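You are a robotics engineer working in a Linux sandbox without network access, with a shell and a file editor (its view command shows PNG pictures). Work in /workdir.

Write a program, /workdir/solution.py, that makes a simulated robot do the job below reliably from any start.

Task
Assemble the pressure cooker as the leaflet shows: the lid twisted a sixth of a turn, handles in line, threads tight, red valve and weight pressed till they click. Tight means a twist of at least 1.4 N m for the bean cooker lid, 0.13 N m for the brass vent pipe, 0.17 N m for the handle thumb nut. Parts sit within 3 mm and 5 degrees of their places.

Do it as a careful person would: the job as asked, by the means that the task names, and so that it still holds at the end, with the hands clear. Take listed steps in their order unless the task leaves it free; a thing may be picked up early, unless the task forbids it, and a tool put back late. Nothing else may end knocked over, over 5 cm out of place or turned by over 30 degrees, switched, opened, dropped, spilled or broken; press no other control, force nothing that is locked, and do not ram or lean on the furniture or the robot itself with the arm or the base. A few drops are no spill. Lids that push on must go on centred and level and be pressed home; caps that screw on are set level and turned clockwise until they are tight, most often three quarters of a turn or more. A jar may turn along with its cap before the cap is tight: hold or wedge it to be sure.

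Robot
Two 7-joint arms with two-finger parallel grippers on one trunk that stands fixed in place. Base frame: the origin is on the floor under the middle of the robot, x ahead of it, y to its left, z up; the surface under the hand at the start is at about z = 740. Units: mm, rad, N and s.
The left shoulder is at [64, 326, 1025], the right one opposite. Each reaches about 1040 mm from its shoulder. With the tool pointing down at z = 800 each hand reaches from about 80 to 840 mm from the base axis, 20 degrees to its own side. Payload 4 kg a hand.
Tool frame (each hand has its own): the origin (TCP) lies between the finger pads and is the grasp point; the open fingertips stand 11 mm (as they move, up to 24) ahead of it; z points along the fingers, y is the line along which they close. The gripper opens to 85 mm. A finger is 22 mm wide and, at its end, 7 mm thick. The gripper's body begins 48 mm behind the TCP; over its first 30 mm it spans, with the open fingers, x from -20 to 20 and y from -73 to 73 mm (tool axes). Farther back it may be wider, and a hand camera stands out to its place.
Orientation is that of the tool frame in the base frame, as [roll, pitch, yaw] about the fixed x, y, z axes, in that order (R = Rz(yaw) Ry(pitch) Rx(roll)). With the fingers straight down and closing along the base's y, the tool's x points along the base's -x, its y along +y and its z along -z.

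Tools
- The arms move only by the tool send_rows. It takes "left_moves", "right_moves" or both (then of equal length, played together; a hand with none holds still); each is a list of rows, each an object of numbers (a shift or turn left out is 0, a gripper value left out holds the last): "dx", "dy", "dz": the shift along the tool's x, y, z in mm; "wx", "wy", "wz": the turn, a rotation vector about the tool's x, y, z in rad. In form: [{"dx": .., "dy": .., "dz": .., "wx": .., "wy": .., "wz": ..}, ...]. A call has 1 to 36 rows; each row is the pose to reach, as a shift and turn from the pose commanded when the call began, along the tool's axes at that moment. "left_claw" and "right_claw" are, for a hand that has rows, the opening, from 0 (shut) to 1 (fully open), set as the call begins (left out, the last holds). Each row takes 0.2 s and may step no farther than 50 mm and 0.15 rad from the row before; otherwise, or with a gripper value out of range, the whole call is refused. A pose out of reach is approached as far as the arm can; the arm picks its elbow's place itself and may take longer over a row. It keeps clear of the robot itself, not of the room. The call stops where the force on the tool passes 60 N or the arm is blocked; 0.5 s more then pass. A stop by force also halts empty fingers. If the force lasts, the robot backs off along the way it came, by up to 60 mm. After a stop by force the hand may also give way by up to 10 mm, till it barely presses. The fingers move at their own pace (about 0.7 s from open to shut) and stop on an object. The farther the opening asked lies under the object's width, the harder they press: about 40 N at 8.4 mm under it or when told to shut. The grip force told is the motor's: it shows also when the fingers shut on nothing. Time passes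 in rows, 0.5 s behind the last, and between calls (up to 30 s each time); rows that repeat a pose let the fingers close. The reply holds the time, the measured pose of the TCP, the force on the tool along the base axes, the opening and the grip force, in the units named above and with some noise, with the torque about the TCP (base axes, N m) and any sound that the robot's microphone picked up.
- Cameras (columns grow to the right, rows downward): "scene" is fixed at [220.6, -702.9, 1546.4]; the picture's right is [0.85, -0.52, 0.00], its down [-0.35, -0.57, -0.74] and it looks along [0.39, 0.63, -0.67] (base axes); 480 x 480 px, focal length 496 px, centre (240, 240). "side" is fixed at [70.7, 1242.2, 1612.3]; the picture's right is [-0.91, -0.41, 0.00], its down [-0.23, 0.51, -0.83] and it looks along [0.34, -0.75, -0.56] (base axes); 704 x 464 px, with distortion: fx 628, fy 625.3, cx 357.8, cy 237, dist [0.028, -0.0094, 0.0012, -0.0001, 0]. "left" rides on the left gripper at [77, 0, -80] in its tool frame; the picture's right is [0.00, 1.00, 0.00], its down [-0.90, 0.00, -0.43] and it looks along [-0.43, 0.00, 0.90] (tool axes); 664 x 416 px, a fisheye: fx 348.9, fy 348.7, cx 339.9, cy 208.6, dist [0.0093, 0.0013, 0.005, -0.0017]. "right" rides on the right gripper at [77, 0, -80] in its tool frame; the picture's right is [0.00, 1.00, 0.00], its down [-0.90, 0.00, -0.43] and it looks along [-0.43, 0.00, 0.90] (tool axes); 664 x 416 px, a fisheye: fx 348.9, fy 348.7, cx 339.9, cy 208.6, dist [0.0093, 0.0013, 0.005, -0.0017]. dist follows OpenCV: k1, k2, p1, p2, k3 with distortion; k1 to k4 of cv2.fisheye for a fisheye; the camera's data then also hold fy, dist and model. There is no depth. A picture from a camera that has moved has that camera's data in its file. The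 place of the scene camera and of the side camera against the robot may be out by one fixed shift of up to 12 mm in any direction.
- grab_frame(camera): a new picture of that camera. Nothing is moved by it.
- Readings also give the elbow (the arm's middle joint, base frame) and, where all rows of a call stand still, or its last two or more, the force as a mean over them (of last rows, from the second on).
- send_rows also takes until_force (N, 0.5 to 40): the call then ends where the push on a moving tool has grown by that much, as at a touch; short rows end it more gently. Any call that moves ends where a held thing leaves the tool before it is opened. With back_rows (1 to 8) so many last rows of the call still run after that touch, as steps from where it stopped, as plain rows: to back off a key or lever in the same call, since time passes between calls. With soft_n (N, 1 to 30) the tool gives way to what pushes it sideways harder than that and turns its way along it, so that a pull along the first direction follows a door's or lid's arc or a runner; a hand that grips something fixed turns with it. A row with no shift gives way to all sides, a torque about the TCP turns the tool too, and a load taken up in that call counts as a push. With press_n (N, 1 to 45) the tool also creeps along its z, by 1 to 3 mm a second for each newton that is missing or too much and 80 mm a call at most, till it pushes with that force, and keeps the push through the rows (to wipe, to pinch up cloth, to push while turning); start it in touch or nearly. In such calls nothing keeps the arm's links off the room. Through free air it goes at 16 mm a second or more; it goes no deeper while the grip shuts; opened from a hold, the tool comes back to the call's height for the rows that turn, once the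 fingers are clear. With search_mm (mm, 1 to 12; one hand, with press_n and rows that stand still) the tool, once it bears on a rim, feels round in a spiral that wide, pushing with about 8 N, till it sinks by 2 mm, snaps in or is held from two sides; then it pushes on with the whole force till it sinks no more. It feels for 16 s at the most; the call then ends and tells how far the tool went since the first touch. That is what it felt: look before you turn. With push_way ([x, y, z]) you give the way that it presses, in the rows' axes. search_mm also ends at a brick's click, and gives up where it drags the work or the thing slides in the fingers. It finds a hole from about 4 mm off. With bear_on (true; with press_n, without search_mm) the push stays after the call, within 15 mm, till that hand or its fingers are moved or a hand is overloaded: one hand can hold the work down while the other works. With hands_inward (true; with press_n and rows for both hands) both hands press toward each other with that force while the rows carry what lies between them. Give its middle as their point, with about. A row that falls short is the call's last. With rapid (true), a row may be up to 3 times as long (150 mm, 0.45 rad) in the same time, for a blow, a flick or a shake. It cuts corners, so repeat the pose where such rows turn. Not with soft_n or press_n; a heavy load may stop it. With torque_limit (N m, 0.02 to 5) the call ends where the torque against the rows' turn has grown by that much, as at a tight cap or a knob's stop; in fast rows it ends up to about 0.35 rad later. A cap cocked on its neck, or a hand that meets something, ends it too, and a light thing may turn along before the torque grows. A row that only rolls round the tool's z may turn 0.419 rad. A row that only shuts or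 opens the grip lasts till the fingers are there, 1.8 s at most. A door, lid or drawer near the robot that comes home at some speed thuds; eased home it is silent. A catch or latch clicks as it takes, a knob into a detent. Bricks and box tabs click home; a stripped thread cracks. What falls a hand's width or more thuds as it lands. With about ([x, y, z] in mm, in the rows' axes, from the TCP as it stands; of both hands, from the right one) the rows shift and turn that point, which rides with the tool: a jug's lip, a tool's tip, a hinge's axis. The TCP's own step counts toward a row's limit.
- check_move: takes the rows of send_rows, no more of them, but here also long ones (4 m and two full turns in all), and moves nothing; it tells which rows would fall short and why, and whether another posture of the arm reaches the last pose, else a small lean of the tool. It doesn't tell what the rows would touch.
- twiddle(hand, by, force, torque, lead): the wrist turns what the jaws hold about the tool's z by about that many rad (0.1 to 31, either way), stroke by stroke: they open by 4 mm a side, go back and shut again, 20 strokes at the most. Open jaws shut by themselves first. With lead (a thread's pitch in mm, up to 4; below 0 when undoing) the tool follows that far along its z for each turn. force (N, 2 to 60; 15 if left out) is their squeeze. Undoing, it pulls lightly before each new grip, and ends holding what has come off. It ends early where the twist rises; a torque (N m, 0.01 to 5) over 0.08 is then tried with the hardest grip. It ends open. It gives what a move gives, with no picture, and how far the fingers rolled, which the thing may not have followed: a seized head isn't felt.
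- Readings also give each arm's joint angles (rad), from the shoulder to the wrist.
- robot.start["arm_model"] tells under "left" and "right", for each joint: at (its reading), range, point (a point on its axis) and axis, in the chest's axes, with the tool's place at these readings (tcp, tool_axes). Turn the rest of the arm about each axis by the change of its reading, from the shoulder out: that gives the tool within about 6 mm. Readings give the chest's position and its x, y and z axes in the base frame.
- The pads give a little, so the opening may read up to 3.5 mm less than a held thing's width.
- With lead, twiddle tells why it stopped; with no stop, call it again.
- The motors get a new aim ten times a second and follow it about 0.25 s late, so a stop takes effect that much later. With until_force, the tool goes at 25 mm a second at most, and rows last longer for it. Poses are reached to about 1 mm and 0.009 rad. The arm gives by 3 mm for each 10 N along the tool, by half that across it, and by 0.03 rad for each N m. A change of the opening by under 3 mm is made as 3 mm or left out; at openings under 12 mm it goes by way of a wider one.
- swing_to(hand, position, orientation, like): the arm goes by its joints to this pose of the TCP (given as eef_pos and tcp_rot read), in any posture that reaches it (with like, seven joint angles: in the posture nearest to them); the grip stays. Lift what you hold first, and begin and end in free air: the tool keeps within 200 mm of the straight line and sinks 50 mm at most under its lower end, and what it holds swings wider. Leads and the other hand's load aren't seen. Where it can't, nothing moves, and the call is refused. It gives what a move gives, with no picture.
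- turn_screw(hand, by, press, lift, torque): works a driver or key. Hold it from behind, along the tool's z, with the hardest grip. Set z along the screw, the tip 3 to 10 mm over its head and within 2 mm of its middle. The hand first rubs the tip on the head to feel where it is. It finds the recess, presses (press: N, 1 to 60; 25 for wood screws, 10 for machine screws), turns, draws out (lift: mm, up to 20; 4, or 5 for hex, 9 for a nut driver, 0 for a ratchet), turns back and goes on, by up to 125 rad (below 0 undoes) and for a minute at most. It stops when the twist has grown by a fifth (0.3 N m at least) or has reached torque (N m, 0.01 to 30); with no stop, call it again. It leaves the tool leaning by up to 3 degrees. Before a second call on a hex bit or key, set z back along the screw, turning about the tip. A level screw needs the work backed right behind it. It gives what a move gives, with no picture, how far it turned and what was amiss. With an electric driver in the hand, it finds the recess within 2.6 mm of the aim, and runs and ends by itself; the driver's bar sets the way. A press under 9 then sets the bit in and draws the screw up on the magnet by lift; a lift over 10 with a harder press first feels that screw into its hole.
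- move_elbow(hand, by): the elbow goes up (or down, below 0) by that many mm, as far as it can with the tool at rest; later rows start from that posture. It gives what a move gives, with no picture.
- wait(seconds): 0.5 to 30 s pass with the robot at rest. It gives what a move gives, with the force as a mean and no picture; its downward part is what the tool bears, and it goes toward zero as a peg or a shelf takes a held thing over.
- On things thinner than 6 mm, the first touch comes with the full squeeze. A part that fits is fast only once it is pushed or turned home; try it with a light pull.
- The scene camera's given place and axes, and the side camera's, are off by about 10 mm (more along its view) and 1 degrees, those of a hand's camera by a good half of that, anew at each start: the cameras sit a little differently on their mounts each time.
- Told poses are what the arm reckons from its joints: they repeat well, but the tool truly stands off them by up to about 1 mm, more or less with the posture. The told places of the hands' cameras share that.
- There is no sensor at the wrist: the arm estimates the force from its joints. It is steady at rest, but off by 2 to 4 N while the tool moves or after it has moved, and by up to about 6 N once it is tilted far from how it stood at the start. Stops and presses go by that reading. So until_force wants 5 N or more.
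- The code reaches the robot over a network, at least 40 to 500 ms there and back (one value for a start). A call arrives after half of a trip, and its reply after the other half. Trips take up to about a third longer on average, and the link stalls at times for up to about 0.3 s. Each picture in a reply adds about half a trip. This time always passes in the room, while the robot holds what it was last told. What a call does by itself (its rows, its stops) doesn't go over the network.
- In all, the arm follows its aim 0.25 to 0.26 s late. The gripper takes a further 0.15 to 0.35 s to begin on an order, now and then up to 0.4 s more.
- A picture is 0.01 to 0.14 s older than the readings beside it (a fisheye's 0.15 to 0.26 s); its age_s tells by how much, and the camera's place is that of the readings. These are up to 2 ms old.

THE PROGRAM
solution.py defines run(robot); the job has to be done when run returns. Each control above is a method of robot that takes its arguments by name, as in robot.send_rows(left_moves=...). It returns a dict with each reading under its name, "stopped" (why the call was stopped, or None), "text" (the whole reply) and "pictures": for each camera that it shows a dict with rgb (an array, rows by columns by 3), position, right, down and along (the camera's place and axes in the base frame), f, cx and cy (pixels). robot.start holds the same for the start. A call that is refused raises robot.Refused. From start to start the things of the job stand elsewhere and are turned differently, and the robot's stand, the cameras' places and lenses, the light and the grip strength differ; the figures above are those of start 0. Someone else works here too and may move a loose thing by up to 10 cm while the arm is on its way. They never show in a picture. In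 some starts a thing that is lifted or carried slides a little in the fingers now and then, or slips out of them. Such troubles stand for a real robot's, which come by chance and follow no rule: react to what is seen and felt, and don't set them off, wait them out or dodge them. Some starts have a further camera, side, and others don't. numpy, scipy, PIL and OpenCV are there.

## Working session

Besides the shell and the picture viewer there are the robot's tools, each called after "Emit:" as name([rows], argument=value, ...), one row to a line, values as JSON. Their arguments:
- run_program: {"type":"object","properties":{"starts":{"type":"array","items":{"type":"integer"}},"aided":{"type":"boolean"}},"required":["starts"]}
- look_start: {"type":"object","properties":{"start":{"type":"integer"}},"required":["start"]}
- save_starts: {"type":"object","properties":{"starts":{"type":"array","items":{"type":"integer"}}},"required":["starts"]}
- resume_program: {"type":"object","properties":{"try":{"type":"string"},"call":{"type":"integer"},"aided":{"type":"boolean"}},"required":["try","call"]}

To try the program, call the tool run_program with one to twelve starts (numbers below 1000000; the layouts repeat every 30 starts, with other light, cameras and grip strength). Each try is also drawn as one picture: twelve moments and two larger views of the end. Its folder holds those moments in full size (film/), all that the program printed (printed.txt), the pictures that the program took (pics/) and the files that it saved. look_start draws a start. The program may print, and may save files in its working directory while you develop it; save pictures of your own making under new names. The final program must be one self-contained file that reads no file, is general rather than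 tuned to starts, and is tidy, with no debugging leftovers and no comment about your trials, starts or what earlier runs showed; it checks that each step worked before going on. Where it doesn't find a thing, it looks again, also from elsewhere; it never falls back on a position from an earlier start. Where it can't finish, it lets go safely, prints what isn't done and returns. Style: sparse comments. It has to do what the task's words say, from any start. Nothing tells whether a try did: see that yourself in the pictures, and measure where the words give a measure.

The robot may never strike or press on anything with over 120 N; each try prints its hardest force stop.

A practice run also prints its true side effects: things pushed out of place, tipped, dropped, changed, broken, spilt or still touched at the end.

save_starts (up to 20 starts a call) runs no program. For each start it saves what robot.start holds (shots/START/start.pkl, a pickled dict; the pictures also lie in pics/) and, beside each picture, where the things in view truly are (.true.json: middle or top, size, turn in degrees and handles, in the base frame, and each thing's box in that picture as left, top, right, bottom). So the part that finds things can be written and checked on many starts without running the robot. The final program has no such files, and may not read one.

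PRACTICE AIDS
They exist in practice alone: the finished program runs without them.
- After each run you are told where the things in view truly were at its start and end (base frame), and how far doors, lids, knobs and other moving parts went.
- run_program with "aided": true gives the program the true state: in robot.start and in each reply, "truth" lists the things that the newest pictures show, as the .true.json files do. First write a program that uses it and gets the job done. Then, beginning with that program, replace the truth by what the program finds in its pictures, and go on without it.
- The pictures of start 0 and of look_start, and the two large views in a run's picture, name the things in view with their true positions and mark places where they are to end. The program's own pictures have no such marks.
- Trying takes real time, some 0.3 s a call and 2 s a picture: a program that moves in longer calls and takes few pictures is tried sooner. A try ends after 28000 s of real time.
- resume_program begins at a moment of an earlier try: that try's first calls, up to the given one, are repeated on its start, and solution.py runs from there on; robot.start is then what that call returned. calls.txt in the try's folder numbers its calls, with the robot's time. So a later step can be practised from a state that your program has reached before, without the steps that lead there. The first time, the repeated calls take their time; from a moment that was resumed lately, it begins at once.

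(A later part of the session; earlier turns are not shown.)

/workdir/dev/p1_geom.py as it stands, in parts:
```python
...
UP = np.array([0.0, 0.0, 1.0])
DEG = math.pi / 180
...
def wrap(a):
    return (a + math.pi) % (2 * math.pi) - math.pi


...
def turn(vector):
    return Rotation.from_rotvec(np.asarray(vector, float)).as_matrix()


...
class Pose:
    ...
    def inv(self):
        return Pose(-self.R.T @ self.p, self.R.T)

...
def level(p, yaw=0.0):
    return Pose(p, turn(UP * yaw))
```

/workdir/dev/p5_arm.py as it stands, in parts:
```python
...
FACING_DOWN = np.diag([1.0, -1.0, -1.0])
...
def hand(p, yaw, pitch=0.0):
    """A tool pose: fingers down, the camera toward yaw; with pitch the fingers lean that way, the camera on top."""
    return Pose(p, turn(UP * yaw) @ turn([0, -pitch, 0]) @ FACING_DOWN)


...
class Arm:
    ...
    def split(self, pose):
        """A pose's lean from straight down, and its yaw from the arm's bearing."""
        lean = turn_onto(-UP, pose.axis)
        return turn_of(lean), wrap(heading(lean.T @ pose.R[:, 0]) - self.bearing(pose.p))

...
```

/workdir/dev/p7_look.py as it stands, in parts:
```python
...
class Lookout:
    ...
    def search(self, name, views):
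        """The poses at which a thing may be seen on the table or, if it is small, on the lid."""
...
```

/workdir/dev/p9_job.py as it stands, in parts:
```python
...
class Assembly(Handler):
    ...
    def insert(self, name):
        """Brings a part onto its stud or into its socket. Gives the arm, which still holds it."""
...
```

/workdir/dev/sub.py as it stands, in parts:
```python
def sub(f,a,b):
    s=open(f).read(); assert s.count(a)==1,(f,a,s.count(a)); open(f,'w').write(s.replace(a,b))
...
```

```bash
cd /workdir; cat dev/p2_shape.py dev/p3_view.py
```

```text
# ---------------------------------------------------------------- shapes

def rounded(x0, x1, y0, y1, r0, r1):
    """A rectangle's outline with corners of radius r0 at x0 and r1 at x1."""
    corners = (x1 - r1, y1 - r1, r1), (x0 + r0, y1 - r0, r0), (x0 + r0, y0 + r0, r0), (x1 - r1, y0 + r1, r1)
    return [(x + r * math.cos(a), y + r * math.sin(a))
            for k, (x, y, r) in enumerate(corners) for a in (k + np.linspace(0, 1, 7 if r else 1)) * math.pi / 2]


def slab(outline, *heights):
    return [[(x, y, z) for x, y in outline] for z in heights]


class Shape:
    """Convex pieces, for hiding, and samples on their edges and painted faces, for matching."""

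    def __init__(self, spacing=1.5):
        self.spacing, self.pieces, self.rows, self.faces = spacing, [], [], collections.defaultdict(list)

    def line(self, a, b, n1, n2, sharp=True):
        count = max(1, round(norm(b - a) / self.spacing))
        for s in (np.arange(count) + 0.5) / count:
            self.rows.append(np.r_[a + (b - a) * s, unit(b - a), n1, n2, sharp, norm(b - a) / count])

    def loft(self, rings, paint=None, edges=True):
        rings = np.array(rings, float)
        ahead = np.roll(rings, -1, 1)
        sides = unit(np.cross(ahead[:-1] - rings[:-1], rings[1:] - rings[:-1]))
        top = unit(np.cross(rings[0] - rings[0, 0], ahead[0] - rings[0, 0]).sum(0))
        normals = np.r_[sides.reshape(-1, 3), [-top, top]]
        points = np.r_[rings[:-1].reshape(-1, 3), [rings[0, 0], rings[-1, 0]]]
        self.pieces.append((normals, (normals * points).sum(1), rings.reshape(-1, 3)))
        for k, i in np.ndindex(*rings.shape[:2]) if edges else ():
            below, above = sides[k - 1, i] if k else -top, sides[k, i] if k < len(sides) else top
            self.line(rings[k, i], ahead[k, i], below, above, below @ above < 0.85)
            if k < len(sides):
                self.line(rings[k, i], rings[k + 1, i], sides[k, i - 1], above, sides[k, i - 1] @ above < 0.6)
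            if paint and k < len(sides):
                self.faces[paint].append(np.r_[(rings[k:k + 2, i] + ahead[k:k + 2, i]).mean(0) / 2, above])
            if paint and k in (0, len(sides)):
                self.faces[paint].append(np.r_[0.65 * rings[k, i] + 0.35 * rings[k].mean(0), top if k else -top])
        return self

    def outline(self, radius, z, x=0.0, count=None):
        count = count or int(np.clip(2 * math.pi * radius / self.spacing, 20, 120))
        a = (np.arange(count) + 0.5) * 2 * math.pi / count
        return np.c_[np.cos(a), np.sin(a), 0 * a] * radius / math.cos(math.pi / count) + [x, 0, z]

    def round(self, profile, paint=None, x=0.0, count=20, edges=True):
        return self.loft([self.outline(r, z, x, count) for r, z in profile], paint, edges)

    def box(self, xs, ys, zs, paint=None, edges=True):
        return self.loft(slab(rounded(*sorted(xs), *sorted(ys), 0, 0), *zs), paint, edges)

    def circle(self, radius, z, x=0.0, facing=UP, wall=0):
        """A round edge on a face; wall is 1 or -1 where the face ends there at an outer or inner wall."""
        ring = self.outline(radius, z, x)
        for a, b in zip(ring, np.roll(ring, -1, 0)):
            self.line(a, b, facing, wall * unit(np.cross(b - a, UP)) if wall else facing)
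        return self

    def band(self, radius, z, paint):
        self.faces[paint] += [np.r_[point, UP] for point in self.outline(radius, z)]
        return self

    def plus(self, other, place):
        both, rows = Shape(self.spacing), np.array(other.rows)
        rows[:, :12] = np.hstack([place(rows[:, :3])] + [rows[:, k:k + 3] @ place.R.T for k in (3, 6, 9)])
        both.pieces = self.pieces + [(n @ place.R.T, d + n @ place.R.T @ place.p, place(c)) for n, d, c in other.pieces]
        both.rows, both.faces = np.r_[self.rows, rows], self.faces
        return both

    def telling(self, motion):
        """The shape with only those edges that tell a motion, which is given as its direction at points."""
        shape, rows = Shape(self.spacing), np.asarray(self.rows)
        shape.pieces, shape.rows = self.pieces, rows[np.abs((motion(rows[:, :3]) * rows[:, 3:6]).sum(1)) < 0.9]
        return shape

    def hides(self, eye, points, grow=-0.2):
        hidden = np.zeros(len(points), bool)
        for normals, offsets, _ in self.pieces:
            inside = offsets + grow - points @ normals.T
            closing = (eye - points) @ normals.T
            t = inside / np.where(np.abs(closing) < 1e-9, 1e-9, closing)
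            hidden |= np.where(closing < 0, t, 0).max(1, initial=0) < np.where(closing >= 0, t, 1).min(1, initial=1)
        return hidden

    def contains(self, points):
        return self.hides(points, points, -1)

    def edges(self, eye):
        """The edges seen from a point: places, directions, lengths, and the way outward where they are outline."""
        rows = self.rows = np.asarray(self.rows)
        sight = unit(eye - rows[:, :3])
        a, b = (sight * rows[:, 6:9]).sum(1), (sight * rows[:, 9:12]).sum(1)
        outward = unit(rows[:, 6:9] * np.abs(b)[:, None] + rows[:, 9:12] * np.abs(a)[:, None]) * (a * b < 0)[:, None]
        keep = (a * b < 0) | ((rows[:, 12] > 0) & (np.minimum(a, b) > 0.12))
        keep[keep] = ~self.hides(eye, rows[keep, :3])
        return rows[keep, :3], rows[keep, 3:6], rows[keep, 13], outward[keep]

    def cloud(self):
        """Points all over the surface."""
        parts = [np.asarray(rows)[:, :3] for rows in (self.rows, *self.faces.values())]
        for normals, offsets, corners in self.pieces:
            step = np.clip(np.ptp(corners, axis=0).max() / 12, 2.2, 4.5)
            lattice = np.array(list(itertools.product(*map(np.arange, corners.min(0) + 1, corners.max(0), [step] * 3))))
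            depth = offsets - lattice @ normals.T
            i, k = np.nonzero((depth < 1.01 * step) & (depth.min(1) > 0)[:, None])
            skin = lattice[i] + normals[k] * depth[i, k, None]
            parts += [corners, skin[(skin @ normals.T - offsets).max(1) < 0.1]]
        points = np.concatenate(parts)
        return points[np.unique(np.round(points / self.spacing), axis=0, return_index=True)[1]]


# ---------------------------------------------------------------- the fingers and the camera

# A paint's warmth (red over green) and yellowness, as logarithms against the table's, and their spreads.
PAINTS = {"table": (0.0, 0.0, 0.06, 0.05), "steel": (0.17, -0.07, 0.06, 0.06), "black": (0.18, -0.09, 0.07, 0.07),
          "cream": (0.19, -0.01, 0.05, 0.05), "wood": (0.43, -0.02, 0.06, 0.06), "orange": (0.68, -0.07, 0.08, 0.07),
          "red": (1.25, -1.07, 0.23, 0.23), "brass": (0.32, 0.72, 0.13, 0.25)}


def tip_reach(gap):
    """How far the fingertips stand ahead of the TCP."""
    return -32.7 + math.sqrt(57.15 ** 2 - (gap / 2 - 5.6) ** 2)


@functools.lru_cache(64)
def finger_shape(gap, edges=False):
    shape, tip = Shape(1.0), tip_reach(gap)
    pad = rounded(tip - 37.7, tip, -11, 11, 0, 4.95)
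    for s in (-1, 1):
        def ys(a, b):
            return sorted(s * (0.503 * gap - 0.2 + y) for y in (a, b))
        shape.loft([[(x, y, z) for z, x in pad] for y in ys(0.24, 6.96)], edges=edges)
        shape.box((-8, 8), ys(6.96, 16), (tip - 45, tip - 7), edges=False)
        shape.box((-20, 20), ys(0, 48), (tip - 90, tip - 40.7), edges=False)
    shape.rows = [edge for edge in shape.rows if edge[2] > tip - 33.7]
    return shape


def edge_field(rgb, blur):
    """Edge strength and doubled edge direction at each pixel."""
    soft = cv2.GaussianBlur(rgb, (0, 0), blur)
    gy, gx = np.gradient(soft, axis=(0, 1))
    field = np.dstack([(gy * gy - gx * gx).sum(2), -2 * (gx * gy).sum(2)])
    floor = ((9 + 0.075 * soft.mean(2)) / (0.8 + blur)) ** 2
    return (field / (floor + np.linalg.norm(field, axis=2))[..., None]).astype(np.float32)


class View:
    """A hand camera's picture; the camera's pose has x to the right, y down and z ahead."""

    def __init__(self, picture, tool, mount, gap, load=None):
        self.rgb = cv2.GaussianBlur(picture["rgb"].astype(np.float32), (0, 0), 0.6)
        self.focus = np.array([picture["f"], picture.get("fy", picture["f"])])
        self.centre = np.array([picture["cx"], picture["cy"]])
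        self.dist = np.r_[np.asarray(picture["dist"])[3::-1], 1.0]
        self.tool, self.camera, self.gap = tool, tool @ mount, gap
        self.held = [(SHAPES[load.name], tool @ load.pose)] if load else []

    @property
    def eye(self):
        return self.camera.p

    def project(self, points):
        q = (np.asarray(points, float) - self.eye) @ self.camera.R
        r = np.hypot(q[..., 0], q[..., 1]) + 1e-9
        angle = np.arctan2(r, q[..., 2])
        bent = angle * np.polyval(self.dist, np.minimum(angle, 1.4) ** 2)
        return q[..., :2] * (bent / r)[..., None] * self.focus + self.centre

    def ray(self, pixels):
        q = (np.asarray(pixels, float) - self.centre) / self.focus
        angle = bent = np.hypot(q[..., 0], q[..., 1]) + 1e-9
        for _ in range(4):
            angle = bent / np.polyval(self.dist, angle ** 2)
        return np.concatenate([q * (np.sin(angle) / bent)[..., None], np.cos(angle)[..., None]], -1) @ self.camera.R.T

    def within(self, pixels, margin=4):
        return ((pixels > margin) & (pixels < np.array(self.rgb.shape[1::-1]) - 1 - margin)).all(-1)

    def shows(self, points, grow=0.8):
        points, back = np.atleast_2d(points), self.tool.inv
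        return self.within(self.project(points)) & ~finger_shape(self.gap).hides(back(self.eye), back(points), grow)

    def sample(self, pixels, image=None):
        places = np.asarray(pixels, np.float32)
        return cv2.remap(self.rgb if image is None else image, places[..., 0], places[..., 1], cv2.INTER_LINEAR,
                         borderMode=cv2.BORDER_REPLICATE)

    def free(self):
        """A picture that is 1 where the camera sees past the fingers."""
        height, width = self.rgb.shape[:2]
        pixels = np.dstack(np.meshgrid(np.linspace(0, width, width // 4), np.linspace(0, height, height // 4)))
        free = self.shows(self.eye + 300 * self.ray(pixels.reshape(-1, 2)), 3.0).reshape(pixels.shape[:2])
        return cv2.resize(free.astype(np.float32), (width, height))

    def field(self):
        return edge_field(self.rgb, 1.3)

    def wide_field(self):
        return cv2.GaussianBlur(self.field, (0, 0), 3.5) * self.free[..., None]

    def roughly_shows(self, points, along):
        """For each of many outlines, the evidence from edges within some pixels of it."""
        pixels = self.project(points)
        x, y = np.moveaxis(unit(self.project(points + along * 0.1) - pixels), -1, 0)
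        a, b = (ndimage.map_coordinates(self.wide_field[..., k], pixels.T[::-1], order=0).T for k in (0, 1))
        return (a * (x * x - y * y) + b * 2 * x * y).mean(-1)

    def table(self):
        """The table's colour, which is the bluest wide surface."""
        colours = self.rgb[::4, ::4].reshape(-1, 3)
        colours = colours[(colours[:, 1] < 250) & (colours.min(1) > 45)]
        if len(colours) < 100:
            return np.array([146.0, 170.0, 178.0])
        blue = (colours[:, 2] - colours[:, 0]) / (colours.sum(1) + 30)
        return np.median(colours[np.abs(blue - np.quantile(blue, 0.96, method="lower")) < 0.02], 0)

    def paint(self, name, pixels):
        """How much the colour at each pixel is like a paint."""
        red, green, blue = np.moveaxis(np.log((self.sample(pixels) + 8) / (self.table + 8)), -1, 0)
        a, b, a_spread, b_spread = PAINTS[name]
        off = ((red - green - a) / a_spread) ** 2 + ((2 * green - red - blue - b) / b_spread) ** 2
        like = 1 / (1 + off ** 2 / 16)
        dark = np.clip(0.5 - 3 * (red + 0.35), 0, 1)
        return like * (dark if name == "black" else 1 - 0.5 * dark if name in ("steel", "cream") else 1)

    def steps(self, points, along, span):
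        """The strongest colour steps across edges: their distances in pixels, strengths, and pixels per mm."""
        across = unit(np.cross(points - self.eye, along))
        pixels = self.project(points)
        tangent = unit(self.project(points + along * 0.1) - pixels)
        normal = np.c_[-tangent[:, 1], tangent[:, 0]]
        scale = ((self.project(points + across * 0.1) - pixels) * normal).sum(1) * 10
        s = np.arange(-span - 1.5, span + 1.51, 0.5)
        line = pixels[:, None] + normal[:, None] * s[:, None]
        colours = sum(self.sample(line + tangent[:, None] * t) for t in (-0.9, 0, 0.9)) / 3
        g = np.linalg.norm(colours[:, 3:] - colours[:, :-3], axis=2)
        g /= 12 + 0.05 * (colours[:, 3:] + colours[:, :-3]).mean(2)
        a, b, c = g[:, :-2], g[:, 1:-1], g[:, 2:]
        peak = np.where((b > a) & (b >= c), b * b / (1 + b * b), 0)
        place = (s[2:-3] + 0.25) + 0.25 * np.clip((a - c) / np.minimum(a - 2 * b + c, -1e-9), -1, 1)
        best = np.argsort(-peak, 1)[:, :4]
        return np.take_along_axis(place, best, 1), np.take_along_axis(peak, best, 1), across * scale[:, None]


# ---------------------------------------------------------------- matching shapes to pictures

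FLAT = (8, 8, 0.7, 1e-4, 1e-4, 0.1)
FREE = (8, 8, 2, 0.15, 0.15, 0.15)


def seen_edges(shape, pose, view, others=()):
    """A shape's edges in a view, with their weights. With no shape, the outline of the fingers."""
    points, along, length, outward = (shape or finger_shape(view.gap, True)).edges(pose.inv(view.eye))
    points, along = pose(points), along @ pose.R.T
    sight = points - view.eye
    weight = length * np.linalg.norm(np.cross(along, sight), axis=1) / (sight ** 2).sum(1) * view.focus[0] / 3
    weight = np.minimum(weight, 2) * np.where(outward.any(1), 1, 0.7 if shape else 0)
    keep = (view.shows(points) if shape else view.within(view.project(points))) & (weight > 0)
    for other, place in (o for o in (*others, *view.held) if o[0] is not shape):
        keep[keep] = ~other.hides(place.inv(view.eye), place.inv(points[keep]), -0.4)
    return points[keep], along[keep], weight[keep], outward[keep] @ pose.R.T


def pull(places, strengths, moved, width):
    """Each sample's soft choice among its steps: the distance left in pixels, and how well it is met."""
    left = places - moved[:, None]
    w = strengths * np.exp(-0.5 * (left / width) ** 2)
    sharp = w * w + 1e-12
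    return (sharp * left).sum(1) / sharp.sum(1), w.max(1)


def fit(shape, pose, views, slack=FLAT, spans=(6, 3, 2), others=(), frame=None, lean=1e-7):
    """Moves a shape onto the edges in the views. Gives its pose and the share of its edges that are met.

    slack says how far it may shift and turn along the frame's axes, and lean how far the camera of the views
    may turn about the TCP. Others may hide it.
    """
    frame = block_diag(*[np.eye(3) if frame is None else frame] * 2, np.eye(3))
    stiff = frame @ np.diag(np.r_[slack, [lean] * 3] ** -2.0) @ frame.T
    gone, score = np.zeros(9), 0.0
    for span in spans:
        found = []
        for view in views:
            points, along, weight, _ = seen_edges(shape, pose, view, others)
            if len(points) > 3:
                places, strengths, across = view.steps(points, along, span)
                leans = np.cross(across, points - view.tool.p) @ view.tool.R
                found.append((places, strengths, np.c_[across, np.cross(points - pose.p, across), leans], weight))
        if sum(len(f[0]) for f in found) < 20:
            return pose, 0.0
        places, strengths, J, weight = map(np.concatenate, zip(*found))
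        step = np.zeros(9)
        for width in np.geomspace(span * 0.6, max(0.6, span * 0.2), 7):
            left, met = pull(places, strengths, J @ step, width)
            Jw = J.T * (met * weight)
            step += np.linalg.solve(Jw @ J + stiff, Jw @ left - stiff @ (gone + step))
        pose, gone = (pose + step[:3]).turned(step[3:6]), gone + step
        for view in views:
            view.camera = view.camera.turned(view.tool.R @ step[6:], view.tool.p)
        score = np.average(pull(places, strengths, J @ step, 0.8)[1], weights=weight)
    return pose, float(score)


def grid(*ranges):
    return np.array(list(itertools.product(*(np.arange(-int(r / s), int(r / s) + 1) * s for r, s in ranges))), float)


def scan(shape, pose, views, shifts, most=60, bias=0.15):
    """Tries a shape at many small shifts. Gives the most evidence from edges and the pose that has it."""
    total = np.zeros(len(shifts))
    for view in views:
        points, along, weight, _ = seen_edges(shape, pose, view)
        if len(points) > 8:
            pick = np.searchsorted(np.cumsum(weight), (np.arange(most) + 0.5) / most * weight.sum())
            points, pixels = points[pick], view.project(points[pick])
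            x, y = unit(view.project(points + along[pick] * 0.1) - pixels).T
            rates = view.project(points + np.eye(3)[:, None]) - pixels
            field = view.sample(pixels + np.tensordot(shifts, rates, 1), view.field)
            total += (field[..., 0] * (x * x - y * y) + field[..., 1] * 2 * x * y - bias).mean(1) * weight.sum()
    return total.max(), pose + shifts[np.argmax(total)]


def best_scan(shape, poses, views, shifts, most=60):
    return max((scan(shape, pose, views, shifts, most) for pose in poses), key=lambda t: t[0])[1]


def painted(shape, pose, views):
    """How much more of its paints there is on a shape than just around it."""
    gains = []
    for view, (paint, faces) in itertools.product(views, shape.faces.items()):
        eye, faces = pose.inv(view.eye), np.asarray(faces)
        inside = faces[(unit(eye - faces[:, :3]) * faces[:, 3:]).sum(1) > 0.4, :3]
        inside = pose(inside[~shape.hides(eye, inside)])
        rim, _, _, outward = seen_edges(shape, pose, view)
        outside = (rim + 3 * outward)[outward.any(1)]
        inside, outside = inside[view.shows(inside)], outside[~shape.hides(eye, pose.inv(outside), 1.5)]
        inside, outside = (view.paint(paint, view.project(p)[None])[0] if len(p) else [0] for p in (inside, outside))
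        gains.extend(inside - np.mean(outside))
    return max(0.0, np.mean(gains or [0]))
```

```bash
cd /workdir; cat dev/p4_models.py; cat dev/t_lidheld.py; cat dev/e_lid2.py; cat dev/mk.sh dev/L dev/lib.py dev/view.py dev/sub.py
```

```text
# ---------------------------------------------------------------- the things (origin in the middle of the foot)

TABLE = 740.0
POT_TOP, POT_LEDGE, LID_Z = 123.0, 117.0, 116.0
BOSS_TOP, PLATE_TOP, STUD_X, PIN_X, SOCKET_X = 41.5, 35.8, 75.0, 135.0, -55.0
PEG = np.array([-55.0, 0.0, 18.0])
LEAFLET = (grid((144, 4), (205, 5)) + [152, 0]) @ [[0.45, 0, 0.893], [0, 1, 0]]

SHAPES = {
    "pot": Shape(4.0).circle(102.2, POT_TOP).circle(86.9, 116.1).band(94, POT_LEDGE, "steel")
    .loft(slab(rounded(112.3, 245.3, -14.3, 14.3, 4, 9), 85, 99)).round([(86, 0), (86, 105)], edges=False),
    "lid": Shape(2.0).circle(106.8, 15.3).band(92, 20, "steel")
    .round([(105, 0), (105, 15), (80, 22.5), (50, 28.3), (10, 31.5)], count=24, edges=False)
    .round([(15.2, 33), (14.15, BOSS_TOP)], "steel", count=32).round([(3.6, BOSS_TOP), (3.6, 53)])
    .round([(10.3, 26), (10.3, 39.1)], "steel", SOCKET_X, 32).circle(5.67, 39.1, SOCKET_X)
    .box((52, 164.8), (-10.45, 10.45), (PLATE_TOP - 3, PLATE_TOP), "steel")
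    .round([(2.55, PLATE_TOP), (2.55, 65.7)], x=STUD_X).round([(2.2, PLATE_TOP), (2.2, 46)], x=PIN_X),
    "ring": Shape(4.0).circle(98, 9.5, wall=1).circle(88, 9.5, wall=-1).band(93, 9.5, "cream")
    .circle(98, 0, facing=-UP, wall=1).circle(88, 0, facing=-UP, wall=-1),
    "board": Shape(3.0).box((-140, 140), (-35, 35), (0, 10), "wood").round([(8, 10), (8, 20)], x=-110)
    .circle(5, 20, -110).round([(3.3, 10), (3.3, 26)], x=PEG[0], edges=False),
    "handle": Shape(2.0).loft(slab(rounded(-16.7, 170, -14.9, 14.9, 7, 10), 0, 17.6), "black")
    .circle(3.3, 17.6).circle(3.3, 17.6, PIN_X - STUD_X).circle(3.3, 0, facing=-UP).circle(3.3, 0, PIN_X - STUD_X, -UP),
    "weight": Shape().round([(13.4, 0), (13.4, 13.8)], "steel", count=36).circle(4.6, 0, facing=-UP)
    .round([(15.8, 13.8), (15.8, 27.5), (12.1, 31.9)], "black", count=36),
    "valve": Shape().round([(3, 0), (4.5, 2), (4.5, 7.4)], "red")
    .round([(8.75, 7.4), (8.75, 17.7), (7.3, 20.2)], "red", count=28),
    "pipe": Shape().round([(9.5, 0), (9.5, 14)], "brass", count=6).circle(4, 0, facing=-UP)
    .round([(3.75, 14), (3.75, 33.5), (2, 36)], "brass", count=14),
    "washer": Shape().round([(11.2, 0), (11.2, 2.7)], "orange", count=32).circle(4.4, 2.7).circle(4.4, 0, facing=-UP),
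    "nut": Shape().round([(12.2, 0), (12.2, 11.8)], "steel", count=32).circle(3, 11.8).circle(3, 0, facing=-UP),
}

COOKER = np.r_[SHAPES["pot"].cloud, SHAPES["lid"].cloud + UP * LID_Z,
               SHAPES["handle"].cloud + [STUD_X, 0, LID_Z + PLATE_TOP]][::5]

# How a thing looks from above: a stadium of a radius and a straight half length, at a point of the thing,
# painted so far inward; the tilts in which it may lie, and the score from which on it counts as seen.
Kind = collections.namedtuple("Kind", "paint middle radius half wall tilts least")
ANY_TILT = (0, 22, 45, 68, 90, 112, 135, 158, 180)
KINDS = {
    "pot": Kind("steel", (0, 0, 122), 102, 0, 15, (), 0.25),
    "lid": Kind("steel", (0, 0, 15), 107, 0, 40, (), 0.15),
    "ring": Kind("cream", (0, 0, 9), 98, 0, 10, (), 0.25),
    "board": Kind("wood", (0, 0, 10), 35, 107, 35, (), 0.3),
    "handle": Kind("black", (76.5, 0, 14), 15, 79, 15, (), 0.3),
    "weight": Kind("black", (0, 0, 16), 15.5, 0, 16, ANY_TILT, 0.2),
    "valve": Kind("red", (0, 0, 10), 9, 0, 9, ANY_TILT, 0.3),
    "pipe": Kind("brass", (0, 0, 11), 10, 0, 10, ANY_TILT, 0.3),
    "washer": Kind("orange", (0, 0, 1.4), 11.2, 0, 7, ANY_TILT[:5], 0.2),
    "nut": Kind("steel", (0, 0, 6), 12.2, 0, 9, ANY_TILT[:5], 0.25),
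}
SMALL = [name for name, kind in KINDS.items() if kind.tilts]


def middle(name, pose):
    return pose(KINDS[name].middle)


# ---------------------------------------------------------------- searching

def stencil(kind, yaw, step):
    """Weights for the two edge channels and the paint of a chart."""
    span = np.arange(-int((kind.half + kind.radius + 10) / step), int((kind.half + kind.radius + 10) / step) + 1) * step
    z = (span + 1j * span[:, None]) * np.exp(-1j * yaw)
    off = z - np.clip(z.real, -kind.half, kind.half)
    d = np.abs(off) - kind.radius
    edge = np.exp(-0.5 * (d / 1.8) ** 2) + (kind.wall < kind.radius < 105) * np.exp(-0.5 * ((d + kind.wall) / 1.8) ** 2)
    edge = -edge / edge.sum() * np.exp(2j * (np.angle(off) + yaw))
    inside, outside = (d < 0) & (d > -kind.wall), (d > 2) & (d < 9)
    return np.dstack([edge.real, edge.imag, 0.5 * (inside / inside.sum() - outside / outside.sum())])


def sightings(kind, views, height, low, high, step=2.0):
    """Lays the views over each other on a level plane. Gives the best places for a kind: response, point, yaw."""
    margin = kind.half + kind.radius + 10
    xs, ys = (np.arange(a - margin, b + margin, step) for a, b in zip(low, high))
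    points = np.dstack([*np.meshgrid(xs, ys), np.full((len(ys), len(xs)), height)])
    chart, total = np.zeros(points.shape), np.zeros(points.shape[:2])
    for view in views:
        pixels = view.project(points)
        weight = view.sample(pixels, view.free) * view.within(pixels, 1) * unit(view.eye - points)[..., 2] ** 5
        chart += np.dstack([edge_field(view.sample(pixels), 0.8), view.paint(kind.paint, pixels)]) * weight[..., None]
        total += weight
    chart /= total[..., None] + 0.03
    best, yaws = np.full(total.shape, -1.0), np.zeros(total.shape)
    for yaw in np.arange(0, 180, 5 if kind.half else 180) * DEG:
        weights = stencil(kind, yaw, step)
        response = sum(cv2.filter2D(chart[..., k], -1, weights[..., k], borderType=cv2.BORDER_CONSTANT)
                       for k in range(3))
        yaws[response > best] = yaw
        best = np.maximum(best, response)
    peaks = (best == ndimage.maximum_filter(best, 13)) & (best > 0.1)
    peaks &= ((points[..., :2] > low) & (points[..., :2] < high)).all(2)
    return list(zip(best[peaks], points[peaks], yaws[peaks]))


def outline_of(name):
    """Points on a large thing's upper outline, from its middle, and the outline's direction there."""
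    kind, rows = KINDS[name], np.asarray(SHAPES[name].rows)
    x, y, z = (rows[:, :3] - kind.middle).T
    rows = rows[(np.hypot(np.maximum(np.abs(x) - kind.half, 0), y) > kind.radius - 2) & (np.abs(z - 2) < 2)]
    return rows[::len(rows) // 32, :3] - kind.middle, rows[::len(rows) // 32, 3:6]


def resting(foot, below, point, oblong):
    """For each yaw, the places and attitudes near a point in which a foot comes to rest on the points below."""
    heights, spots = np.full((201, 201), TABLE), grid((176, 8), (176, 8))
    cells = np.clip(np.round((below - point)[:, :2] / 4).astype(int) + 100, 0, 200)
    np.maximum.at(heights, tuple(cells.T), below[:, 2])
    heights = ndimage.maximum_filter(heights, 2)
    leans = turn([(a, b, 0) for a, b in grid((0 if oblong else 1.25, 0.125), (1.25, 0.125)) if a * a + b * b < 1.6])
    for yaw in np.arange(0, 180, 6 if oblong else 180) * DEG:
        turns, z = turn(UP * yaw) @ leans, []
        for points in foot @ turns.transpose(0, 2, 1):
            cells = np.round((points[:, :2] + spots[:, None]) / 4).astype(int) + 100
            z.append((heights[cells[..., 0], cells[..., 1]] - points[:, 2]).max(1))
        k, i = np.nonzero(z < np.min(z, 0) + 7)
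        yield np.c_[spots[i] + point[:2], np.array(z)[k, i]], turns[k]


def table_chart(views, glare=256):
    """Points on the table's plane, how many views show each, and how many as table. Glare counts as table too."""
    points = np.dstack([*np.meshgrid(np.arange(300, 1100, 4), np.arange(-800, 800, 4)), np.full((400, 200), TABLE)])
    shown, plain = np.zeros((2, *points.shape[:2]))
    for view in views:
        pixels = view.project(points)
        seen = (view.sample(pixels, view.free) > 0.9) & view.within(pixels)
        shown += seen
        plain += seen & ((view.paint("table", pixels) > 0.6) | (view.sample(pixels)[..., 1:].min(2) > glare))
    return points, shown, plain


def best_stretch(values):
    """The slice with the greatest sum."""
    total = np.r_[0, np.cumsum(values)]
    end = 1 + np.argmax((total - np.minimum.accumulate(total))[1:])
    return slice(np.argmin(total[:end]), end)


def table_area(views):
    """The corners of the table's near part."""
    points, shown, plain = (chart[:, :150] for chart in table_chart(views, 245))
    votes = np.where(plain > 0.3 * shown, 1, -0.5) * (shown > 0)
    xs = best_stretch(votes[np.abs(points[:, 0, 1]) < 450].sum(0))
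    table = points[best_stretch(votes[:, xs].sum(1)), xs, :2]
    return np.array([table[0, 0] - 4, table[-1, -1] + 4])


def leaflet_foot(views):
    """The pose of the leaflet, from where its foot cuts off the view of the table."""
    points, shown, plain = table_chart(views)
    share, span, found = (plain + 0.05) / (shown + 0.1), np.arange(-260, 261, 4), []
    for yaw in np.arange(-40, 41, 2) * DEG:
        z = (span + 1j * span[:, None]) * np.exp(-1j * yaw)
        sheet = (np.abs(z.real - 20) < 20) & (np.abs(z.imag) < 210)
        border = (np.abs(z.real - 10) < 30) & (np.abs(z.imag) < 250) & ~sheet
        response = cv2.filter2D(share, -1, border / border.sum() - sheet / sheet.sum()) * (points[..., 0] > 700)
        found.append((response.max(), level(points.reshape(-1, 3)[response.argmax()], yaw)))
    return max(found, key=lambda t: t[0])[1]


def attitudes(kind):
    for tilt in np.array(kind.tilts) * DEG:
        count = round(20 * math.sin(tilt))
        for yaw in np.arange(count) * 2 * math.pi / count if count else np.array([0, 20, 40]) * DEG:
            yield turn(UP * yaw) @ turn([0, tilt, 0])


def best_views(views, point, count=3):
    views = [view for view in views if view.shows(point, 4.0)[0]]
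    return sorted(views, key=lambda view: norm(view.eye - point) / unit(view.eye - point)[2])[:count]
exec(open('/workdir/dev/lib.py').read())
def cases():
    for f in sorted(glob.glob('/workdir/runs/0[567]*/log.txt')):
        t=open(f).read()
        for m in re.finditer(r'grip lid (\w+) .* w7.2 .*held \[(.*?)\] yaw (\S+) tilt (\S+)',t):
            n=re.search(r'   load \[.*?\] .* \[#(\d+) ',t[m.end():])
            if not n or '== recover' in t[m.end():m.end()+n.start()]: continue
            p=f.replace('log.txt',f'v{int(n[1]):04d}.pkl')
            try: v=LV(p)
            except Exception: continue
            held=Pose(np.array(m[2].split(),float),turn(UP*float(m[3])*DEG)@FACING_DOWN)
            yield p,v,held
class Fake:
    def __init__(s,v,held): s.v,s.load,s.pose,s.gap=v,Load('lid',held,7.2),v.tool,7.6
    def look(s): return s.v
if __name__=='__main__':
    H=Handler.__new__(Handler); rng=np.random.default_rng(0); out=[]; t0=time.time()
    for p,v,held in cases():
        true=true_pose('lid',v.truth).yaw; errs=[]
        for off in (0,rng.uniform(3,8),-rng.uniform(3,8),rng.uniform(-25,25)):
            h=held@level([0,0,0],off*DEG)
            try: errs.append(wrap((v.tool@H.check_load(Fake(v,h))).yaw-true)/DEG)
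            except Trouble: errs.append(99)
        out.append(errs)
        if max(map(abs,errs))>1.5 and len(sys.argv)>1: print(p[14:],round(held.yaw/DEG),'slid',round(wrap((v.tool@held).yaw-true)/DEG,1),np.array(errs))
    a=np.abs(out); print(len(a),'over 1.5 deg:',(a>1.5).sum(0),'median',np.median(a,0),'s per check',round((time.time()-t0)/a.size,2))

def _rel(tag):
    def f(self, *a, **k):
        p = self.scene.poses
        print(f"REL after {tag}: true lid {TRUTH['lid']['yaw']} pot {TRUTH['pot']['yaw']} rel {wrap((TRUTH['lid']['yaw'] - TRUTH['pot']['yaw']) * DEG) / DEG:.0f} z {TRUTH['lid']['centre'][2]}; seen", {n: round(p[n].yaw / DEG, 1) for n in ('lid', 'pot') if n in p})
    return f
for _n in ('check_load', 'feel', 'release', 'view_closed_pot', 'clamp', 'twist_lid'):
    _wrap(Assembly, _n, after=_rel(_n))
def _run(robot):
    job = Assembly(robot)
    for step in job.survey, job.place_pot, job.seal: job.attempt(step)
    works(job.close); job.recover()
cd /workdir; cat dev/p[1-9]_*.py dev/dbg.py dev/full.py ${1:+dev/$1.py} > solution.py; python3 -m py_compile solution.py
#!/bin/sh
# L run start [from to] : steps only, or all calls between two numbers
f=$(ls -d /workdir/runs/*$1_start$2)/log.txt
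if [ -z "$3" ]; then grep -v '^  #' $f | cut -c1-${W:-150}
else awk -v a=$3 -v b=$4 '/^  #/{n=substr($1,2)+0} n>=a && n<=b' $f | sed 's/stopped in row/row/; s/ (left hand)//; s/ (right hand)//; s/left_//; s/right_//; s/{.stopped.*//; s/,.push_way[^]]*]//' | { [ -n "$S" ] && grep -v '^  #' || cat; } | cut -c1-${W:-170}; fi
import sys,pickle,glob,re,time
for f in sorted(glob.glob('/workdir/dev/p[1-9]_*.py')): exec(open(f).read())
sys.path.insert(0,'/workdir/dev')
from view import load as _load, sheet
np.set_printoptions(precision=1,suppress=True,linewidth=170)
def LV(f):
    p=_load(f); v=View(p,Pose(*p['pose']),Pose(*p['mount']),p['gap']); v.truth=p['truth']; return v
def true_pose(n,T):
    t=T[n]; c=np.array(t['centre'],float); y=t['yaw']*DEG
    off={'pot':71.5,'lid':29,'handle':76.5}.get(n,0)
    return level(at(c-off*way(y),c[2]-t['size'][2]/2),y)
def ps(p): return f"{p.p} yaw {p.yaw/DEG:.1f} tilt {p.tilt/DEG:.1f}"
import sys,pickle;sys.path.insert(0,'/workdir/dev')
from cam import *
def load(f):
    if f.endswith('.pkl'):
        p=pickle.load(open(f,'rb'))
        if p['rgb'].ndim<3: p['rgb']=cv2.imdecode(p['rgb'],1)
        return p
    import json
    p=json.load(open(f[:-4]+'.json')); p['rgb']=cv2.imread(f)[...,::-1].copy(); return p
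def sheet(ims,cols):
    h=max(i.shape[0] for i in ims);w=max(i.shape[1] for i in ims)
    rows=(len(ims)+cols-1)//cols; S=np.zeros((rows*h,cols*w,3),np.uint8)
    for k,i in enumerate(ims): S[k//cols*h:k//cols*h+i.shape[0],k%cols*w:k%cols*w+i.shape[1]]=i
    return S
if __name__=='__main__':
    out=sys.argv[1];cols=int(sys.argv[2]);sc=float(sys.argv[3]);ims=[]
    crop=None
    for f in sys.argv[4:]:
        if f.startswith('c='): crop=[int(v) for v in f[2:].split(',')] if f[2:] else None; continue
        im=load(f)['rgb'][...,::-1]
        if crop: im=im[crop[1]:crop[3],crop[0]:crop[2]]
        im=cv2.resize(im,None,fx=sc,fy=sc,interpolation=cv2.INTER_CUBIC if sc>1 else cv2.INTER_AREA)
        cv2.putText(im,f.split('/')[-1][:-4],(3,12),0,0.45,(0,255,255),1); ims.append(im)
    cv2.imwrite(out,sheet(ims,cols))
def sub(f,a,b):
    s=open(f).read(); assert s.count(a)==1,(f,a,s.count(a)); open(f,'w').write(s.replace(a,b))
def between(f,a,b,new):
    s=open(f).read(); i=s.index(a); j=s.index(b,i); open(f,'w').write(s[:i]+new+s[j:])
```

```bash
cd /workdir; for p in "058 194 273" "059 194 202" "062 224 229" "066 644 256" "056 164 204"; do set -- $p; echo "=== $1 $2"; W=190 dev/L $1 $2 $(($3-12)) $(($3+22)) | grep -v '^  #' | head -14; done; cd dev; python3 view.py /tmp/a.png 3 0.8 ../runs/058_start194/v0273.pkl ../runs/059_start194/v0202.pkl ../runs/062_start224/v0229.pkl ../runs/066_start644/v0256.pkl ../runs/056_start164/v0204.pkl
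```

```text
=== 058 194
   examine lid: [786.  508.4 740.7] yaw -177.4 tilt 0.0 err [0.  1.3 0.7] 0.6 [#263 t624.1]
   grip lid left [780.9 513.1 809.1] yaw -42.4 tilt 160.0 w7.2 o23.2 final True gap 7.3 held [-16.8  -0.   66.6] yaw 133.6 tilt 160.1 [#269 t637.2]
   load [-16.3  -0.1  66.3] yaw 134.3 tilt 160.2 err [-0.   1.2  1.4] 0.5 [#273 t647.8]
   feel -> 0.7 [#277 t655.7]
   examine lid: [635.4 106.  857.6] yaw -52.6 tilt 0.0 err [-0.1  0.8  0.6] 0.4 [#286 t673.6]
   closed 60.1 pot err [-0.2  1.4  0.4] 0.4
== twist_lid  [#286 t673.6]
=== 059 194
   examine lid: [787.4 508.2 740.8] yaw -177.5 tilt 0.0 err [0.5 1.1 0.8] 0.5 [#192 t470.0]
   grip lid left [782.3 512.9 809.2] yaw -42.5 tilt 160.0 w7.2 o23.2 final True gap 7.3 held [-17.3  -0.   66.1] yaw 133.0 tilt 159.8 [#198 t483.0]
   load [-16.9  -0.1  66.1] yaw 134.1 tilt 159.8 err [-0.3  0.9  1.4] 0.8 [#202 t493.5]
   feel -> 0.4 [#206 t501.3]
   examine lid: [635.6 105.8 857.7] yaw -53.2 tilt 0.0 err [0.1 0.6 0.7] -0.2 [#215 t518.9]
   closed 59.6 pot err [0.  1.2 0.7] 0.2
== twist_lid  [#215 t518.9]
=== 062 224
   examine lid: [787.5 507.4 740.6] yaw -177.7 tilt 0.0 err [0.6 0.4 0.6] 0.3 [#219 t550.5]
   grip lid left [782.4 512.1 809. ] yaw -42.7 tilt 160.0 w7.2 o23.2 final True gap 7.2 held [-16.9   0.   67. ] yaw 133.5 tilt 160.0 [#225 t563.8]
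   load [-16.4  -0.   66.7] yaw 133.9 tilt 159.9 err [-0.5 -0.2  0.9] 0.1 [#229 t574.5]
   feel -> 0.0 [#233 t582.4]
   examine lid: [635.1 104.1 857.4] yaw -53.4 tilt 0.0 err [-0.4 -0.1  0.4] -0.4 [#242 t600.5]
   closed 59.7 pot err [-0.5  0.6  0.7] -0.2
== twist_lid  [#242 t600.5]
=== 066 644
   examine lid: [787.3 508.2 740.9] yaw -177.1 tilt 0.0 err [0.3 1.2 0.9] 0.9 [#244 t561.8]
   grip lid left [782.6 503.  809.3] yaw 47.9 tilt 160.0 w7.2 o23.2 final True gap 7.1 held [-16.6  -0.   67.1] yaw -133.0 tilt 160.1 [#251 t577.8]
   load [-16.    0.1  66.7] yaw -133.0 tilt 160.5 err [0.2 0.  1.9] -0.5 [#256 t591.3]
   feel -> 1.1 [#260 t597.7]
   examine lid: [605.9 103.2 857.7] yaw -23.0 tilt 0.0 err [-0.4  0.9  0.7] -0.0 [#269 t614.2]
   closed 60.0 pot err [-0.3  0.5  1.1] -0.0
== twist_lid  [#269 t614.2]
=== 056 164
   examine lid: [787.6 507.5 740.5] yaw -177.5 tilt 0.0 err [ 0.6 -0.5  0.5] 0.5 [#194 t483.7]
   grip lid left [782.4 512.2 808.9] yaw -42.5 tilt 160.0 w7.2 o23.2 final True gap 7.2 held [-17.1   0.   66.2] yaw 132.9 tilt 159.7 [#200 t496.6]
   load [-16.7  -0.1  65.8] yaw 134.6 tilt 159.7 err [-0.2 -0.5  1.2] -0.3 [#204 t507.0]
   feel -> 1.0 [#208 t514.3]
   examine lid: [634.7 104.6 857.5] yaw -52.5 tilt 0.0 err [ 0.6 -0.2  0.5] -0.5 [#217 t531.6]
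   closed 60.7 pot err [0.1 0.2 0.9] -0.1
== twist_lid  [#217 t531.6]
```

View /tmp/a.png

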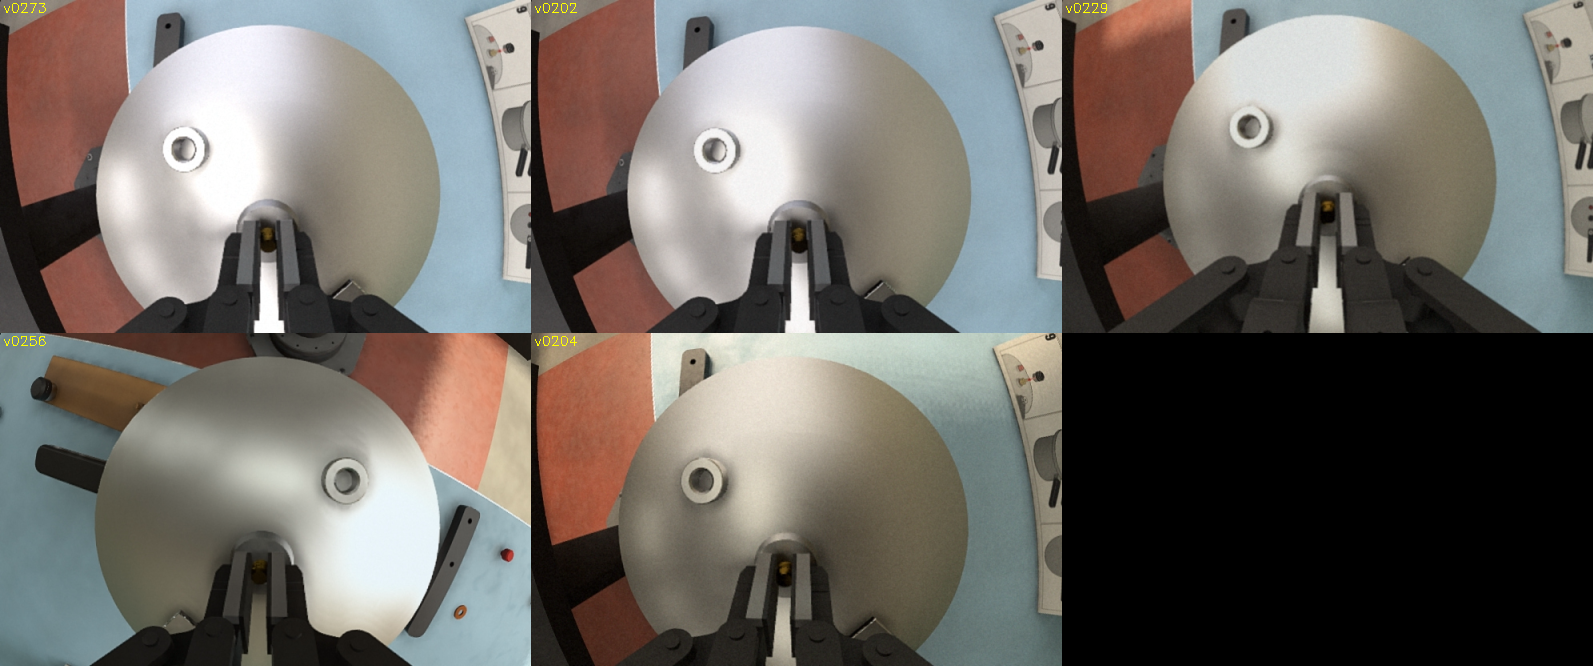

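```bash
cd /workdir/dev; cat p1_geom.py; python3 - <<'E'
import sys; sys.path.insert(0,'.')
from sub import *
sub('t_lidheld.py',"""            held=Pose(np.array(m[2].split(),float),turn(UP*float(m[3])*DEG)@FACING_DOWN)
""","""            g=re.search(r'\\] yaw (\\S+) tilt (\\S+)',m[0]); pitch=(180-float(g[2]))*DEG
            tool=hand([0,0,0],0,pitch)
            held=min((Pose(np.array(m[2].split(),float),(tool.inv@level([0,0,0],y*DEG)).R) for y in np.arange(0,360,0.5)),key=lambda h:abs(wrap(h.yaw-float(m[3])*DEG)))
""")
E
export OMP_NUM_THREADS=1; python3 t_lidheld.py v
```

```text
"""Assembles the pressure cooker in the leaflet's order: ring, lid, handle, thumb nut, valve, washer, pipe, weight.

Things are found by fitting their shapes to the hand cameras' pictures. Each step is checked, and made anew if need be.
"""
import collections
import functools
import itertools
import math
import re

import cv2
import numpy as np
from scipy import ndimage
from scipy.linalg import block_diag
from scipy.spatial import cKDTree
from scipy.spatial.transform import Rotation

UP = np.array([0.0, 0.0, 1.0])
DEG = math.pi / 180


def unit(v):
    v = np.asarray(v, float)
    return v / (np.linalg.norm(v, axis=-1, keepdims=True) + 1e-12)


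def norm(v):
    return float(np.linalg.norm(v))


def wrap(a):
    return (a + math.pi) % (2 * math.pi) - math.pi


def way(yaw):
    return np.array([math.cos(yaw), math.sin(yaw), 0.0])


def heading(v):
    return math.atan2(v[1], v[0])


def at(p, z):
    return np.array([p[0], p[1], z], float)


def around(p, reach):
    return np.array([p[:2] - reach, p[:2] + reach])


def nearest(points, others):
    return cKDTree(others).query(points)[0].min() if len(others) else math.inf


def turn(vector):
    return Rotation.from_rotvec(np.asarray(vector, float)).as_matrix()


def turn_of(R):
    return Rotation.from_matrix(R).as_rotvec()


def turn_onto(a, b):
    axis = np.cross(a, b)
    if norm(axis) < 1e-6:
        axis = np.cross(a, [1.0, 0.1, 0.0]) * 1e-6
    return turn(unit(axis) * math.atan2(norm(axis), np.dot(a, b)))


class Pose:
    def __init__(self, p=(0, 0, 0), R=None):
        self.p = np.array(p, float)
        self.R = np.eye(3) if R is None else np.array(R, float)

    def __call__(self, points):
        return np.asarray(points, float) @ self.R.T + self.p

    def __matmul__(self, other):
        return Pose(self(other.p), self.R @ other.R)

    def __add__(self, shift):
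        return Pose(self.p + shift, self.R)

    def __sub__(self, shift):
        return Pose(self.p - shift, self.R)

    @property
    def inv(self):
        return Pose(-self.R.T @ self.p, self.R.T)

    @property
    def yaw(self):
        return heading(self.R[:, 0])

    @property
    def axis(self):
        return self.R[:, 2]

    @property
    def tilt(self):
        return math.acos(np.clip(self.R[2, 2], -1, 1))

    def turned(self, vector, about=None):
        about = self.p if about is None else about
        R = turn(vector)
        return Pose(about + R @ (self.p - about), R @ self.R)


def level(p, yaw=0.0):
    return Pose(p, turn(UP * yaw))
053_start140/v0328.pkl -15 slid 0.4 [99 99 99 99]
053_start140/v0328.pkl -14 slid -0.1 [1.7 0.2 0.3 0.2]
053_start146/v0317.pkl 0 slid -0.4 [99 99 99 99]
053_start148/v0322.pkl 53 slid -37.5 [99 99 99 99]
059_start198/v0347.pkl 15 slid 0.1 [0.3 1.5 1.6 1.5]
062_start222/v0218.pkl -30 slid 15.5 [99 99 99 99]
114 over 1.5 deg: [5 5 5 5] median [0.3 0.3 0.3 0.3] s per check 0.34
```

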